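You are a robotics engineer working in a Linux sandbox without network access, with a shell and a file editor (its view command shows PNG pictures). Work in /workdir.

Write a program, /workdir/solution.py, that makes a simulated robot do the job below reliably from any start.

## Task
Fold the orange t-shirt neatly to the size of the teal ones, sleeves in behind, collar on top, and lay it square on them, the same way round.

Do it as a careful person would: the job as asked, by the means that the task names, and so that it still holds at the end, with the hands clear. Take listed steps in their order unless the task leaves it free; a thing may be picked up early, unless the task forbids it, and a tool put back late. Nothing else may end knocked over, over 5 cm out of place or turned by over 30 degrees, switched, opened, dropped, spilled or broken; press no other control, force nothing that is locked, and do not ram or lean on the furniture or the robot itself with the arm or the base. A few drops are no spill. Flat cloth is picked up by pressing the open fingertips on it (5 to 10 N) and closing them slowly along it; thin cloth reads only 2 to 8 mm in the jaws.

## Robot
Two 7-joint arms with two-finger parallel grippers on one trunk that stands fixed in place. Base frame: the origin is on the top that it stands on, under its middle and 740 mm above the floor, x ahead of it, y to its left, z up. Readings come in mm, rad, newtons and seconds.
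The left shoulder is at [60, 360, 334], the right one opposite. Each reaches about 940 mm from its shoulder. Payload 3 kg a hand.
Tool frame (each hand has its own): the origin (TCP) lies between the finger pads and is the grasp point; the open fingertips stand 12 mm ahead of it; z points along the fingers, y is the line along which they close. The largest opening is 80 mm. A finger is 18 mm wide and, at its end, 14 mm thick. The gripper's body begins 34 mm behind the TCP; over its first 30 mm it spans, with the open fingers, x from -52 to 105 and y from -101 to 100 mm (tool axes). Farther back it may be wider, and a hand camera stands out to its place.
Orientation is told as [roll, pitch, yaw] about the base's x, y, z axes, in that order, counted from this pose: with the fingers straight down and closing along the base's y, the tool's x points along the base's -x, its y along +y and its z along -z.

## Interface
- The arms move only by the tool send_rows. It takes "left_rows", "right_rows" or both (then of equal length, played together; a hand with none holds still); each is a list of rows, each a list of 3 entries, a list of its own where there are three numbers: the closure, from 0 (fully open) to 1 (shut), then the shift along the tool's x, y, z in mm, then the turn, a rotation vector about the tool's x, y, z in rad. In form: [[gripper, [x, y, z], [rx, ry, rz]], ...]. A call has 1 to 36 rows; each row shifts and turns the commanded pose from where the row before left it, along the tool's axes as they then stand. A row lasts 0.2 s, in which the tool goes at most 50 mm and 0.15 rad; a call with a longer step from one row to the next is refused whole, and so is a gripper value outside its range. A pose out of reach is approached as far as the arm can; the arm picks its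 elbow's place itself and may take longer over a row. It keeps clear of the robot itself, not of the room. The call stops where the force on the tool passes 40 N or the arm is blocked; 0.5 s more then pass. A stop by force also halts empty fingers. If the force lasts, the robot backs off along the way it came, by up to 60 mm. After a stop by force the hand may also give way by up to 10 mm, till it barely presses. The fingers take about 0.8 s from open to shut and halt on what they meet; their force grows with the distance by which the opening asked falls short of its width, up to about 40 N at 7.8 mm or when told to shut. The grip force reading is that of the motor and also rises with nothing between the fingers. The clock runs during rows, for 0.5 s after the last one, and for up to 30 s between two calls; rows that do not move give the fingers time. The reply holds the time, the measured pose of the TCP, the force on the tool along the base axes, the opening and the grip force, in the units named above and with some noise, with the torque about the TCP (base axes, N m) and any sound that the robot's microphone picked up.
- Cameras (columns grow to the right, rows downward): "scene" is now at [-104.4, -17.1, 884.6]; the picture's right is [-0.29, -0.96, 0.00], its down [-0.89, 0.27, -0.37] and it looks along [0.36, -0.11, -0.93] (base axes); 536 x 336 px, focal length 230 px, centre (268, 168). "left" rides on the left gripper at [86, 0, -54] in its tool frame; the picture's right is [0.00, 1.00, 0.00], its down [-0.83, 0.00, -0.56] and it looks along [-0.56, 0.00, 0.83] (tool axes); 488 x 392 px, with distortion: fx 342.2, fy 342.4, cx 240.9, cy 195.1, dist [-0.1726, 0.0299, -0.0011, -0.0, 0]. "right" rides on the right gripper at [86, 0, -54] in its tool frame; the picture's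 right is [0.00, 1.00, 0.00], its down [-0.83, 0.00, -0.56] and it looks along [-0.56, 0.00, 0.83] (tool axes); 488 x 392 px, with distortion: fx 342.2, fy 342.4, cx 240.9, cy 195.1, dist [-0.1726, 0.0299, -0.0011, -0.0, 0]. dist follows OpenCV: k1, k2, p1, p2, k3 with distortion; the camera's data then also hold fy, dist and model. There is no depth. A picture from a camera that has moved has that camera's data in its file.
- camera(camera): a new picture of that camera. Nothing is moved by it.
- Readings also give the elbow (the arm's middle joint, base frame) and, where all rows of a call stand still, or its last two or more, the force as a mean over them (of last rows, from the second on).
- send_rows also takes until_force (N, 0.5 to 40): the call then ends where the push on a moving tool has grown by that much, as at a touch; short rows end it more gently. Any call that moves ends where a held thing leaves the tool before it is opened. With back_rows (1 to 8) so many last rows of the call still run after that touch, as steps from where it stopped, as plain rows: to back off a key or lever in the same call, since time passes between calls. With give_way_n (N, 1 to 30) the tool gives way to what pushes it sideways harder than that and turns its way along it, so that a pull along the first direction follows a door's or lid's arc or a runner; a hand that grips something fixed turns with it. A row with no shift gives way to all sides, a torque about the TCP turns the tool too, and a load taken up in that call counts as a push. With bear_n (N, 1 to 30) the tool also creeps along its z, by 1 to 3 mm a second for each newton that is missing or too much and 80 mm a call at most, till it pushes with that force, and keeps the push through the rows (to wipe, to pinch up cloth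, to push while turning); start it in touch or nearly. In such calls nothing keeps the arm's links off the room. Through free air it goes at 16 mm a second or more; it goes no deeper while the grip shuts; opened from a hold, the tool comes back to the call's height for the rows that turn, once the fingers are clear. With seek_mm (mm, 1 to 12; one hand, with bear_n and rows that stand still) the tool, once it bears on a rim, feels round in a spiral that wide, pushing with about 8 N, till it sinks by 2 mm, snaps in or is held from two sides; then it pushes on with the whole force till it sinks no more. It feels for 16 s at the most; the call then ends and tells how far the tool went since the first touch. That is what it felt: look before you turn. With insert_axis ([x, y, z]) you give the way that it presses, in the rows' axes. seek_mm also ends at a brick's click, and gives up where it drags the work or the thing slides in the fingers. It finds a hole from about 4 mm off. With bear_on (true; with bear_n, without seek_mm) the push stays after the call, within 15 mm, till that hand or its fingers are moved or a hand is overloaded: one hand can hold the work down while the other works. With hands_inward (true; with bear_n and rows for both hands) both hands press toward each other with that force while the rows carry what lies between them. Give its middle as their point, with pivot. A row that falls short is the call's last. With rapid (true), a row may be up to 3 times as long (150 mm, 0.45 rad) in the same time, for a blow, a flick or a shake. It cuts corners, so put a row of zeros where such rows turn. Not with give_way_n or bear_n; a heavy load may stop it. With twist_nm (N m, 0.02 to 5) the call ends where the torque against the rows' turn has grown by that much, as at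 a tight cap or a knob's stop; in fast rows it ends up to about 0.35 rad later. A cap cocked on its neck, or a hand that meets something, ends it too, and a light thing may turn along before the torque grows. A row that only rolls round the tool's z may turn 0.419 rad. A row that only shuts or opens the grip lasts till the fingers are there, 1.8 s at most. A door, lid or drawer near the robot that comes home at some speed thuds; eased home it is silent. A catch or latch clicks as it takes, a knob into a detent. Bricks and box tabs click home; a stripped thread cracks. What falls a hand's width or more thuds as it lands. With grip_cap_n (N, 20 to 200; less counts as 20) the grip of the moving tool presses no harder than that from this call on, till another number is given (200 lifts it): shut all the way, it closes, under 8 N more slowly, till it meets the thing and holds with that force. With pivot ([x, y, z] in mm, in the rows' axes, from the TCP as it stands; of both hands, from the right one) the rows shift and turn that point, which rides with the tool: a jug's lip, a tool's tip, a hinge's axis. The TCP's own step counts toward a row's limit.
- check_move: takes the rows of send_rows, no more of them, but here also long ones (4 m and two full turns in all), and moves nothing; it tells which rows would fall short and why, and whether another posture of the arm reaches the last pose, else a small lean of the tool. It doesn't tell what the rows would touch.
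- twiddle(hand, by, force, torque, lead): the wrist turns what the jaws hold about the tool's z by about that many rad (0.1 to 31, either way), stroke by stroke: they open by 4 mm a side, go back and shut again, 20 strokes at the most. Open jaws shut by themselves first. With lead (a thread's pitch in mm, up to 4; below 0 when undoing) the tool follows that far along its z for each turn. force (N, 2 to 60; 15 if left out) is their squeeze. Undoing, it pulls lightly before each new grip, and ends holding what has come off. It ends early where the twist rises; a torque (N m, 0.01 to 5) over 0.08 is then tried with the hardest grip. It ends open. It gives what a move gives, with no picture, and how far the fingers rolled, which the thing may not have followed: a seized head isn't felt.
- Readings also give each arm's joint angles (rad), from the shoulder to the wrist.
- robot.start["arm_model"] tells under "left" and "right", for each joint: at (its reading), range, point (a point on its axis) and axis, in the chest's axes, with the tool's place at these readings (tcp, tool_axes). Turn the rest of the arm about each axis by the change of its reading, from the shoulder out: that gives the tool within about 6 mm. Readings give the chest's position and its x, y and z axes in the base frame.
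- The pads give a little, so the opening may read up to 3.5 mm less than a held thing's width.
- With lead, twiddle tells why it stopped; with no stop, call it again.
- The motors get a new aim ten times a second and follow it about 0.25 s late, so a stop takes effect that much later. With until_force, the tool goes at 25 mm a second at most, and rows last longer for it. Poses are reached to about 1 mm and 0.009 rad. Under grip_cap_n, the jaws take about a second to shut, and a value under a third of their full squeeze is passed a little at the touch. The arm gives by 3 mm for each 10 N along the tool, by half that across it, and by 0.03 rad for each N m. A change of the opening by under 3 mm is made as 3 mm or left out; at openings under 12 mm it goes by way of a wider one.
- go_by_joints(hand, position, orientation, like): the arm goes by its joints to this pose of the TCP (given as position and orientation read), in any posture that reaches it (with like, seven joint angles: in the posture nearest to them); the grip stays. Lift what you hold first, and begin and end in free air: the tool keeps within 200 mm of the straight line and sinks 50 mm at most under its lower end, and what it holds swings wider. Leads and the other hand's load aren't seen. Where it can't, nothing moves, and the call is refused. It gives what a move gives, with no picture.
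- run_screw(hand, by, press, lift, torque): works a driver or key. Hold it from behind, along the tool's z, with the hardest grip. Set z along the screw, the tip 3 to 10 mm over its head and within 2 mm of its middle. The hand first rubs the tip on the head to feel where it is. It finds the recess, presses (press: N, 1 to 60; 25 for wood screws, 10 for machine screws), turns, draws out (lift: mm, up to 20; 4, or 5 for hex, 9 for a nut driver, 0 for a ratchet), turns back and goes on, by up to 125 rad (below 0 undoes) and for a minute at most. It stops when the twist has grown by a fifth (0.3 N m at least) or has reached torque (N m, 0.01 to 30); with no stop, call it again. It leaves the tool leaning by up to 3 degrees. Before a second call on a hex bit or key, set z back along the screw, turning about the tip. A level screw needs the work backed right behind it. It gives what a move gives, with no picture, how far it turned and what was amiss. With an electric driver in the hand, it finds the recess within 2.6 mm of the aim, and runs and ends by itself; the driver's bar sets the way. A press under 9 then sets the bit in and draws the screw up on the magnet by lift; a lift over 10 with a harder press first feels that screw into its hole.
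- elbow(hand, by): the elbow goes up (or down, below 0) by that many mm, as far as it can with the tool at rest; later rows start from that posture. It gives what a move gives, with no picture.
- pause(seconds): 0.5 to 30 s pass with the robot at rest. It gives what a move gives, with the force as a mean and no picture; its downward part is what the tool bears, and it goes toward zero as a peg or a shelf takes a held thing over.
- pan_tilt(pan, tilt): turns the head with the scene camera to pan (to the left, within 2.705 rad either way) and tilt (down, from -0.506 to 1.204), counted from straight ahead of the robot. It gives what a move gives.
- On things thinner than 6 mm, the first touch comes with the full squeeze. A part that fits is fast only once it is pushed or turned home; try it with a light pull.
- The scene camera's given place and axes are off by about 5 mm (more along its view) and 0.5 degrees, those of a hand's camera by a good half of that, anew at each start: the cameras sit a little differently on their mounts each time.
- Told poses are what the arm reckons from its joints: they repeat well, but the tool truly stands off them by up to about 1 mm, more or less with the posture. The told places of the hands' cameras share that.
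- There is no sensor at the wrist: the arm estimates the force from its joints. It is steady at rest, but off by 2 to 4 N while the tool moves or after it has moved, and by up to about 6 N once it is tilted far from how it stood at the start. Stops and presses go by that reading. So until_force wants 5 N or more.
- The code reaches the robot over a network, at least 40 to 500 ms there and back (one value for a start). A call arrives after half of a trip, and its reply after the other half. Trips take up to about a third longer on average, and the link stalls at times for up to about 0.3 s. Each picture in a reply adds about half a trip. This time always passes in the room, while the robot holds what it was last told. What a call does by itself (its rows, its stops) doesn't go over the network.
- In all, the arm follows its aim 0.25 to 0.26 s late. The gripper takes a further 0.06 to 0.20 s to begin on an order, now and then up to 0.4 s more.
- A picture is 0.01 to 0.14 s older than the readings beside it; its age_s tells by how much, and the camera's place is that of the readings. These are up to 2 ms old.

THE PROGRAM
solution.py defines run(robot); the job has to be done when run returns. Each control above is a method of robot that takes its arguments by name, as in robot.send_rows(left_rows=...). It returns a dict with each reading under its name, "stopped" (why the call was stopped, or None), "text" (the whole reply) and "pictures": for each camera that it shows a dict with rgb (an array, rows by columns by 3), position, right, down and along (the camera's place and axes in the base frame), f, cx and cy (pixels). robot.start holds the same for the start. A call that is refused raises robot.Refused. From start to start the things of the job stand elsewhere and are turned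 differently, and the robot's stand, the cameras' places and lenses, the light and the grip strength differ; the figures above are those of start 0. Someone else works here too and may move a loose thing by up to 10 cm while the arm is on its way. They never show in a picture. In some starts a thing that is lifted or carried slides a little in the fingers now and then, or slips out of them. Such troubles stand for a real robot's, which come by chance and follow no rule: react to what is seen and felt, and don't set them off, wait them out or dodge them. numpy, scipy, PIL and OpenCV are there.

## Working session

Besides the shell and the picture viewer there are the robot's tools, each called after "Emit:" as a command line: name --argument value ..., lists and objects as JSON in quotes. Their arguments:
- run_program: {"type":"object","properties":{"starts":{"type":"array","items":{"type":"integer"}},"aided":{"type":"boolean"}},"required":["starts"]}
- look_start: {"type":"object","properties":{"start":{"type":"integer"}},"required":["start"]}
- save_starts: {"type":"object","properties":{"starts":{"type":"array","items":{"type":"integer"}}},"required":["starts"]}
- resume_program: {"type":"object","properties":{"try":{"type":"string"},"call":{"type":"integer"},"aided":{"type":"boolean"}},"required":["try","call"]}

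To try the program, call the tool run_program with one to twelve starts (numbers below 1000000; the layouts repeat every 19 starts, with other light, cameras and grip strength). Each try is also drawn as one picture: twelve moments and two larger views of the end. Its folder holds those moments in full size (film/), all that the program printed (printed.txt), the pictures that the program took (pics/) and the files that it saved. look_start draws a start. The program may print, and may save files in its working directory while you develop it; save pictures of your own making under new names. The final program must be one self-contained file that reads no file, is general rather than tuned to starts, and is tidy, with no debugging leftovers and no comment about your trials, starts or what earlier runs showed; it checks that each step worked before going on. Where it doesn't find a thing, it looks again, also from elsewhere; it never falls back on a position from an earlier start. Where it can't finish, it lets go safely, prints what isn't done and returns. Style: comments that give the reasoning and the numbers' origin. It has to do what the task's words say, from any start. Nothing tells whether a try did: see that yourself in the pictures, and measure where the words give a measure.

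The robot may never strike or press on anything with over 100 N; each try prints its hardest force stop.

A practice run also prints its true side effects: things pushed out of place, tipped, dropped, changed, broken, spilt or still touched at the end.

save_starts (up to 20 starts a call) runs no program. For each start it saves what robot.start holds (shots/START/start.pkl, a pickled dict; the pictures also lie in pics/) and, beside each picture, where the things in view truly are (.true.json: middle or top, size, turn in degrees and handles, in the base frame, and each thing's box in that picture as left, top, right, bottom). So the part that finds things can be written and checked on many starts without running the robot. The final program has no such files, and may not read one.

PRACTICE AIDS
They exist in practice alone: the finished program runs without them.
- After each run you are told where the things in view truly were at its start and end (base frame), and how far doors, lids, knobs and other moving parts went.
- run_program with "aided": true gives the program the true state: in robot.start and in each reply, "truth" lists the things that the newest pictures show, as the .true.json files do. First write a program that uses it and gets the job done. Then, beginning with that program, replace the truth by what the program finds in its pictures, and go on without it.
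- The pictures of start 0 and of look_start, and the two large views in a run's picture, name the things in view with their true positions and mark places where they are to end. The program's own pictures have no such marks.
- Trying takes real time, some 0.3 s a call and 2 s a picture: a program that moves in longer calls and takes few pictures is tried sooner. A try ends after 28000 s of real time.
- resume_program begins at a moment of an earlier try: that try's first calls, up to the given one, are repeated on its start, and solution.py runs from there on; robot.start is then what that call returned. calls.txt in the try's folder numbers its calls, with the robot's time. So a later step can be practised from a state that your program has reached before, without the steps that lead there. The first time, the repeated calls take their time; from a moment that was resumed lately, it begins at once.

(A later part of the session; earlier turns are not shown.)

Emit:
run_program --starts '[1,3,6,7,9,14,15,16,17,18]' --aided true

```text
start 1: the program ran to its end; ended at 109 s after 60 calls; force stops 2, the hardest at 40 N; side effects: tee pile was pushed out of place; picture: runs/059_start1/film.png
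truly, at the start (base frame, mm): orange t-shirt middle [226.0, 44.0, 22.0], its own corners (two of the hem, then the upper outer ends) [[281.0, 49.0, 3.0], [220.0, 40.0, 2.0], [216.0, 114.0, 1.0], [228.0, -79.0, 2.0]], the middle of its top edge [171.0, 27.0, 2.0], 22% lying open; folded teal t-shirt middle [289.0, 472.0, 31.0], turned 93.0 degrees; folded teal t-shirt middle [278.0, 466.0, 10.0], turned 91.0 degrees
truly, at the end (base frame, mm): orange t-shirt middle [222.0, 65.0, 19.0], its own corners (two of the hem, then the upper outer ends) [[282.0, 70.0, 2.0], [216.0, 66.0, 2.0], [207.0, 141.0, 1.0], [243.0, -53.0, 1.0]], the middle of its top edge [169.0, 46.0, 2.0], 21% lying open; folded teal t-shirt middle [332.0, 180.0, 31.0], turned 53.0 degrees; folded teal t-shirt middle [328.0, 185.0, 10.0], turned 54.0 degrees

start 3: the program ran to its end; ended at 139 s after 69 calls; force stops 1, the hardest at 40 N; side effects: tee pile was pushed out of place; picture: runs/059_start3/film.png
truly, at the start (base frame, mm): orange t-shirt middle [256.0, -8.0, 22.0], its own corners (two of the hem, then the upper outer ends) [[302.0, 23.0, 3.0], [253.0, -15.0, 2.0], [213.0, 48.0, 1.0], [318.0, -114.0, 2.0]], the middle of its top edge [216.0, -50.0, 2.0], 22% lying open; folded teal t-shirt middle [282.0, 493.0, 31.0], turned 60.0 degrees; folded teal t-shirt middle [273.0, 490.0, 10.0], turned 57.0 degrees
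truly, at the end (base frame, mm): orange t-shirt middle [283.0, 26.0, 19.0], its own corners (two of the hem, then the upper outer ends) [[326.0, 52.0, 2.0], [281.0, 25.0, 2.0], [236.0, 87.0, 1.0], [351.0, -76.0, 1.0]], the middle of its top edge [246.0, -15.0, 2.0], 21% lying open; folded teal t-shirt middle [290.0, 199.0, 31.0], turned 61.0 degrees; folded teal t-shirt middle [279.0, 199.0, 10.0], turned 62.0 degrees

start 6: the program ran to its end; ended at 109 s after 67 calls; force stops 3, the hardest at 40 N; side effects: tee pile was pushed out of place; picture: runs/059_start6/film.png
truly, at the start (base frame, mm): orange t-shirt middle [199.0, 16.0, 22.0], its own corners (two of the hem, then the upper outer ends) [[239.0, 54.0, 3.0], [197.0, 9.0, 2.0], [148.0, 64.0, 1.0], [278.0, -79.0, 2.0]], the middle of its top edge [167.0, -32.0, 2.0], 22% lying open; folded teal t-shirt middle [290.0, 408.0, 31.0], turned 101.0 degrees; folded teal t-shirt middle [279.0, 396.0, 10.0], turned 98.0 degrees
truly, at the end (base frame, mm): orange t-shirt middle [199.0, 16.0, 22.0], its own corners (two of the hem, then the upper outer ends) [[239.0, 54.0, 3.0], [197.0, 9.0, 2.0], [148.0, 64.0, 1.0], [278.0, -79.0, 2.0]], the middle of its top edge [167.0, -32.0, 2.0], 21% lying open; folded teal t-shirt middle [285.0, 174.0, 31.0], turned 67.0 degrees; folded teal t-shirt middle [285.0, 175.0, 10.0], turned 67.0 degrees

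start 7: the program ran to its end; ended at 194 s after 93 calls; force stops 7, the hardest at 40 N; side effects: none; picture: runs/059_start7/film.png
truly, at the start (base frame, mm): orange t-shirt middle [132.0, 84.0, 22.0], its own corners (two of the hem, then the upper outer ends) [[185.0, 100.0, 3.0], [127.0, 79.0, 2.0], [108.0, 150.0, 1.0], [159.0, -36.0, 2.0]], the middle of its top edge [81.0, 56.0, 2.0], 22% lying open; folded teal t-shirt middle [135.0, 570.0, 31.0], turned 62.0 degrees
truly, at the end (base frame, mm): orange t-shirt middle [132.0, 84.0, 22.0], its own corners (two of the hem, then the upper outer ends) [[185.0, 100.0, 3.0], [127.0, 79.0, 2.0], [108.0, 150.0, 1.0], [159.0, -36.0, 2.0]], the middle of its top edge [81.0, 56.0, 2.0], 22% lying open; folded teal t-shirt middle [141.0, 560.0, 31.0], turned 62.0 degrees

start 9: the program ran to its end; ended at 106 s after 62 calls; force stops 2, the hardest at 40 N; side effects: tee pile was pushed out of place; picture: runs/059_start9/film.png
truly, at the start (base frame, mm): orange t-shirt middle [269.0, 4.0, 22.0], its own corners (two of the hem, then the upper outer ends) [[325.0, 5.0, 3.0], [263.0, 0.0, 2.0], [264.0, 74.0, 1.0], [264.0, -119.0, 2.0]], the middle of its top edge [213.0, -10.0, 2.0], 21% lying open; folded teal t-shirt middle [312.0, 253.0, 31.0], turned 89.0 degrees; folded teal t-shirt middle [302.0, 251.0, 10.0], turned 86.0 degrees
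truly, at the end (base frame, mm): orange t-shirt middle [240.0, 15.0, 19.0], its own corners (two of the hem, then the upper outer ends) [[300.0, 23.0, 2.0], [234.0, 17.0, 2.0], [225.0, 87.0, 1.0], [262.0, -102.0, 1.0]], the middle of its top edge [186.0, -4.0, 2.0], 20% lying open; folded teal t-shirt middle [279.0, 174.0, 31.0], turned 55.0 degrees; folded teal t-shirt middle [275.0, 177.0, 10.0], turned 56.0 degrees

start 14: the program ran to its end; ended at 138 s after 74 calls; force stops 4, the hardest at 40 N; side effects: tee pile was pushed out of place; picture: runs/059_start14/film.png
truly, at the start (base frame, mm): orange t-shirt middle [107.0, 114.0, 22.0], its own corners (two of the hem, then the upper outer ends) [[154.0, 144.0, 3.0], [104.0, 108.0, 2.0], [66.0, 171.0, 1.0], [166.0, 6.0, 2.0]], the middle of its top edge [66.0, 73.0, 2.0], 22% lying open; folded teal t-shirt middle [71.0, 583.0, 10.0], turned 68.0 degrees
truly, at the end (base frame, mm): orange t-shirt middle [111.0, 120.0, 21.0], its own corners (two of the hem, then the upper outer ends) [[158.0, 156.0, 2.0], [105.0, 109.0, 2.0], [66.0, 171.0, 1.0], [180.0, 16.0, 2.0]], the middle of its top edge [68.0, 73.0, 3.0], 22% lying open; folded teal t-shirt middle [297.0, 243.0, 31.0], turned 73.0 degrees; folded teal t-shirt middle [291.0, 250.0, 10.0], turned 73.0 degrees

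start 15: the program ran to its end; ended at 195 s after 106 calls; force stops 9, the hardest at 40 N; side effects: none; picture: runs/059_start15/film.png
truly, at the start (base frame, mm): orange t-shirt middle [202.0, 158.0, 22.0], its own corners (two of the hem, then the upper outer ends) [[257.0, 167.0, 3.0], [197.0, 154.0, 2.0], [187.0, 227.0, 1.0], [213.0, 36.0, 2.0]], the middle of its top edge [148.0, 137.0, 2.0], 22% lying open; folded teal t-shirt middle [167.0, 544.0, 31.0], turned 82.0 degrees; folded teal t-shirt middle [157.0, 548.0, 10.0], turned 80.0 degrees
truly, at the end (base frame, mm): orange t-shirt middle [193.0, 122.0, 21.0], its own corners (two of the hem, then the upper outer ends) [[249.0, 111.0, 2.0], [183.0, 123.0, 2.0], [198.0, 202.0, 1.0], [176.0, 3.0, 2.0]], the middle of its top edge [135.0, 120.0, 2.0], 22% lying open; folded teal t-shirt middle [176.0, 534.0, 31.0], turned 86.0 degrees; folded teal t-shirt middle [176.0, 533.0, 10.0], turned 86.0 degrees

start 16: the program ran to its end; ended at 114 s after 65 calls; force stops 3, the hardest at 40 N; side effects: tee pile was pushed out of place; picture: runs/059_start16/film.png
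truly, at the start (base frame, mm): orange t-shirt middle [223.0, 33.0, 22.0], its own corners (two of the hem, then the upper outer ends) [[260.0, 74.0, 3.0], [222.0, 26.0, 2.0], [168.0, 76.0, 1.0], [310.0, -55.0, 2.0]], the middle of its top edge [196.0, -18.0, 2.0], 22% lying open; folded teal t-shirt middle [281.0, 409.0, 31.0], turned 108.0 degrees; folded teal t-shirt middle [272.0, 398.0, 10.0], turned 105.0 degrees
truly, at the end (base frame, mm): orange t-shirt middle [217.0, 39.0, 19.0], its own corners (two of the hem, then the upper outer ends) [[250.0, 73.0, 2.0], [214.0, 30.0, 2.0], [162.0, 87.0, 1.0], [308.0, -47.0, 1.0]], the middle of its top edge [188.0, -12.0, 2.0], 20% lying open; folded teal t-shirt middle [322.0, 161.0, 31.0], turned 60.0 degrees; folded teal t-shirt middle [316.0, 163.0, 10.0], turned 61.0 degrees

start 17: the program ran to its end; ended at 165 s after 84 calls; force stops 4, the hardest at 40 N; side effects: tee pile was pushed out of place; picture: runs/059_start17/film.png
truly, at the start (base frame, mm): orange t-shirt middle [272.0, 190.0, 22.0], its own corners (two of the hem, then the upper outer ends) [[325.0, 208.0, 3.0], [268.0, 185.0, 2.0], [247.0, 256.0, 1.0], [303.0, 71.0, 2.0]], the middle of its top edge [223.0, 161.0, 2.0], 22% lying open; folded teal t-shirt middle [242.0, 575.0, 31.0], turned 89.0 degrees; folded teal t-shirt middle [232.0, 573.0, 10.0], turned 87.0 degrees
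truly, at the end (base frame, mm): orange t-shirt middle [188.0, 49.0, 18.0], its own corners (two of the hem, then the upper outer ends) [[236.0, 63.0, 2.0], [184.0, 51.0, 1.0], [159.0, 121.0, 1.0], [242.0, -58.0, 1.0]], the middle of its top edge [143.0, 17.0, 2.0], 20% lying open; folded teal t-shirt middle [251.0, 193.0, 31.0], turned 48.0 degrees; folded teal t-shirt middle [240.0, 204.0, 10.0], turned 48.0 degrees

start 18: the program ran to its end; ended at 110 s after 64 calls; force stops 2, the hardest at 40 N; side effects: tee pile was pushed out of place; picture: runs/059_start18/film.png
truly, at the start (base frame, mm): orange t-shirt middle [159.0, 45.0, 22.0], its own corners (two of the hem, then the upper outer ends) [[207.0, 73.0, 3.0], [156.0, 39.0, 2.0], [120.0, 103.0, 1.0], [214.0, -65.0, 2.0]], the middle of its top edge [117.0, 5.0, 2.0], 22% lying open; folded teal t-shirt middle [286.0, 403.0, 31.0], turned 92.0 degrees; folded teal t-shirt middle [276.0, 398.0, 10.0], turned 89.0 degrees
truly, at the end (base frame, mm): orange t-shirt middle [189.0, 69.0, 18.0], its own corners (two of the hem, then the upper outer ends) [[235.0, 97.0, 2.0], [186.0, 63.0, 2.0], [138.0, 127.0, 1.0], [260.0, -34.0, 2.0]], the middle of its top edge [148.0, 23.0, 3.0], 21% lying open; folded teal t-shirt middle [279.0, 207.0, 31.0], turned 54.0 degrees; folded teal t-shirt middle [281.0, 208.0, 10.0], turned 55.0 degrees
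```

```bash
cd /workdir; ls; ls runs | tail -15; wc -l src/*.py; cat src/f_slide.py
```

```text
__pycache__
dev
pics
runs
shots
solution.py
src
src_old1
src_old2
src_old3
src_old4
start0
058_start29
058_start30
058_start32
058_start35
058_start37
059_start1
059_start14
059_start15
059_start16
059_start17
059_start18
059_start3
059_start6
059_start7
059_start9
   125 src/a_base.py
   222 src/b_see.py
   179 src/c_arms.py
  1174 src/core.py
   331 src/d_spread.py
   149 src/e_fold.py
   150 src/f_slide.py
    18 src/g_main.py
    11 src/t1.py
     8 src/t2.py
    22 src/t3.py
    21 src/t4.py
    24 src/t5.py
    27 src/t6.py
    17 src/t7.py
    11 src/t8.py
    29 src/z_dev.py
  2518 total

# -------------------------------------------------------- sliding the pile

HALF = vec(110, 91)  # of the pile: along it and across it
GYRATION = 78.0      # its mean distance from its middle, which sets how friction resists a turn
# What stands on the table: both arms' feet, round in front and wider behind, and the mast's.
FEET = np.array([SHOULDER[hand] + offset for hand in SIDE for offset in
                 [72 * way(angle) for angle in np.arange(-1.2, 1.3, 0.3)] + [(x, y) for x in (10, -60, -130) for y in (-92, 92)]]
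                + [(37, y) for y in (-40, 0, 40)])


def turned(v, angle):
    return norm(v) * way(heading(v) + angle)


def pose_of(box):
    """x, y and the heading from the collar to the fold."""
    return vec(*box.middle, heading(-box.top))


def room_round(poses, places):
    """The least distance between the pile at some poses and some places."""
    offset = places[None] - poses[:, None, :2]
    cos, sin = np.cos(poses[:, 2:]), np.sin(poses[:, 2:])
    along, across = offset[..., 0] * cos + offset[..., 1] * sin, offset[..., 1] * cos - offset[..., 0] * sin
    return np.maximum(abs(along) - HALF[0], abs(across) - HALF[1]).min()


class Push:
    """One even arc between two poses, and the best way for two open fingers to drive it.

    On such an arc friction's line of action stays fixed in the pile. The push is
    stable if that line meets a side steeply and runs between the fingertips.
    """

    def __init__(self, start, end, obstacles, farthest, loaded, barred=()):
        self.cost, self.end = np.inf, end
        turn, chord = wrap(end[2] - start[2]), end[:2] - start[:2]
        size = np.sinc(turn / 2 / np.pi)
        speed = turned(chord, -start[2] - turn / 2) / size
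        quarter = int(np.round(heading(speed) / (np.pi / 2)))
        inward, (deep, wide) = way(quarter * np.pi / 2), HALF[::-1] if quarter % 2 else HALF
        drift = speed @ left_of(inward) / max(speed @ inward, 1e-6)
        line = -GYRATION ** 2 * turn / max(speed @ inward, 1e-6) - deep * drift
        if abs(drift) > 0.6 or abs(line) > wide - 35 or abs(turn) > 1.3:
            return
        parts = np.linspace(0, 1, int(norm(chord) / 30) + 2)
        poses = np.array([[*(start[:2] + turned(chord, (part - 1) * turn / 2) * part * np.sinc(part * turn / 2 / np.pi) / size),
                           start[2] + part * turn] for part in parts])
        if (room_round(poses, obstacles) < min(14, room_round(poses[[0, -1]], obstacles) - 2)
                or poses[:, 0].max() > max(farthest, start[0]) + 8):
            return
        self.headings = poses[:, 2] + quarter * np.pi / 2
        ahead = np.stack([np.cos(self.headings), np.sin(self.headings)], -1)
        aside = ahead @ [[0, 1], [-1, 0]]
        for shift in np.linspace(-1, 1, 7) * (wide - 62):
            tips = poses[:, :2] - (deep + 9) * ahead + shift * aside
            near = np.vstack([tips[:1] - 35 * ahead[:1] + u * aside[:1] for u in (-50, 50)] + [tips - 50 * aside, tips + 50 * aside])
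            if abs(line - shift) > 30 or np.linalg.norm(near[:, None] - obstacles, axis=-1).min() < 30:
                continue
            for hand in SIDE:
                for tilt in (0.4,) if loaded else (0.3, 0.0):
                    cost = (150 + norm(chord) + 3 * abs(line - shift) + 100 * abs(drift)
                            + self.strain(hand, tips, -219 * np.sin(tilt) * ahead, aside))
                    if cost < self.cost and (hand, quarter % 4) not in barred:
                        self.cost, self.hand, self.tips, self.tilt, self.side = cost, hand, tips, tilt, quarter % 4

    @staticmethod
    def strain(hand, tips, wrists, aside):
        """A price for the arm's awkwardness: a low wrist is at ease 290 to 770 mm from its shoulder."""
        out = np.linalg.norm(tips + wrists - SHOULDER[hand], axis=1)
        body = np.vstack([tips + wrists] + [tips + wrists / 4 + u * aside for u in (-85, 85)])
        if out.min() < 215 or out.max() > 780 or np.linalg.norm(body - SHOULDER[other(hand)], axis=1).min() < 135:
            return np.inf
        return 8 * max(290 - out.min(), 0) + max(out.max() - 650, 0)


class Sliding:
    """The teal shirts are stiff, so they slide as one, and what lies on them rides along."""

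    def __init__(self, arms, table):
        self.arms, self.table = arms, table

    def to(self, goal, near, loaded=False):
        """Push and look by turns, till the pile is within `near` mm and near / 150 rad of a pose."""
        table, barred = self.table, set()
        for _ in range(10):
            obstacles = FEET if loaded else np.vstack([FEET, table.cloth_outline])
            pose = pose_of(table.pile)
            log('pile', pose.round(2), 'goal', goal.round(2), table.pile.length.round(), table.pile.width.round())
            if norm(pose[:2] - goal[:2]) < near and abs(wrap(pose[2] - goal[2])) < near / 150:
                return
            push = self.plan(pose, goal, near, obstacles, loaded, barred)
            if self.drive(push):
                barred.clear()
                table.find_pile(push.end, loaded)
            else:
                barred.add((push.hand, push.side))
        raise Trouble("the pile can't be slid into place")

    def plan(self, start, goal, near, obstacles, loaded, barred):
        """The first push of the cheapest way there, over at most two of some random poses."""
        random, turn = np.random.default_rng(0), wrap(goal[2] - start[2])
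        goals = [goal] + list(goal + random.uniform(-0.4, 0.4, (6, 3)) * near * [1, 1, 1 / 150])
        low = np.minimum(start, goal) - [60, 120, 0]
        high = np.maximum(start, goal) + [200, 120, 0]
        low[2], high[2] = start[2] + min(turn, 0) - 0.45, start[2] + max(turn, 0) + 0.45
        high[0] = min(high[0], self.table.farthest_pile())
        stops = [stop for stop in random.uniform(low, high, (700, 3)) if room_round(stop[None], obstacles) > 14]

        def push(a, b, barred=()):
            return Push(a, b, obstacles, self.table.farthest_pile(), loaded, barred)

        routes = [[push(start, end, barred)] for end in goals]
        firsts = [first for first in (push(start, stop, barred) for stop in stops) if first.cost < np.inf]
        routes += [[first, push(first.end, goal)] for first in firsts]
        if min(sum(p.cost for p in route) for route in routes) == np.inf:
            lasts = [(stop, last) for stop in stops for last in [push(stop, goal)] if last.cost < np.inf]
            routes += [[first, push(first.end, stop), last] for first in firsts[:60] for stop, last in lasts[:60]]
        route = min(routes, key=lambda route: sum(p.cost for p in route))
        if sum(p.cost for p in route) == np.inf:
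            raise Trouble("there is no way to slide the pile")
        log('route', [(p.hand, p.side, p.tilt, p.end.round(2).tolist(), round(p.cost)) for p in route])
        return route[0]

    def drive(self, push):
        """Make a push, or return False if the arm can't.

        The fingers creep up the side: sinking, they would jam it against the table.
        """
        arms, hand = self.arms, push.hand
        arms.park(other(hand))
        for flip in (0, np.pi):
            axes = [lean(-way(h), push.tilt) @ tool_axes(yaw=h + flip) for h in push.headings]
            points = [((*tip, z), a) for tip, z, a in zip(push.tips, np.linspace(9, 15, len(axes)), axes)]
            rolls = [posture(hand, *point)[6] for point in points]
            first, last = push.tips[0] - 35 * way(push.headings[0]), push.tips[-1] - 30 * way(push.headings[-1])
            descent = [((*first, 60), None, 80.0), ((*first, 9), axes[0])]
            if (-3.45 < min(rolls) and max(rolls) < 1.9 and np.ptp(rolls) < np.pi
                    and arms.jump(hand, (*first, 120), eased(hand, (*first, 120), axes[0]))
                    and arms.can({hand: descent + points})):
                break
        else:
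            return False
        arms.move({hand: descent})
        arms.yielding({hand: points}, 20)
        tip, axes = arms.aim[hand]
        tip = tip + [*(last - push.tips[-1]), 0]
        arms.yielding({hand: [(tip + [0, 0, 25],), (tip + [0, 0, 110], eased(hand, tip + [0, 0, 110], axes))]})
        return True
```

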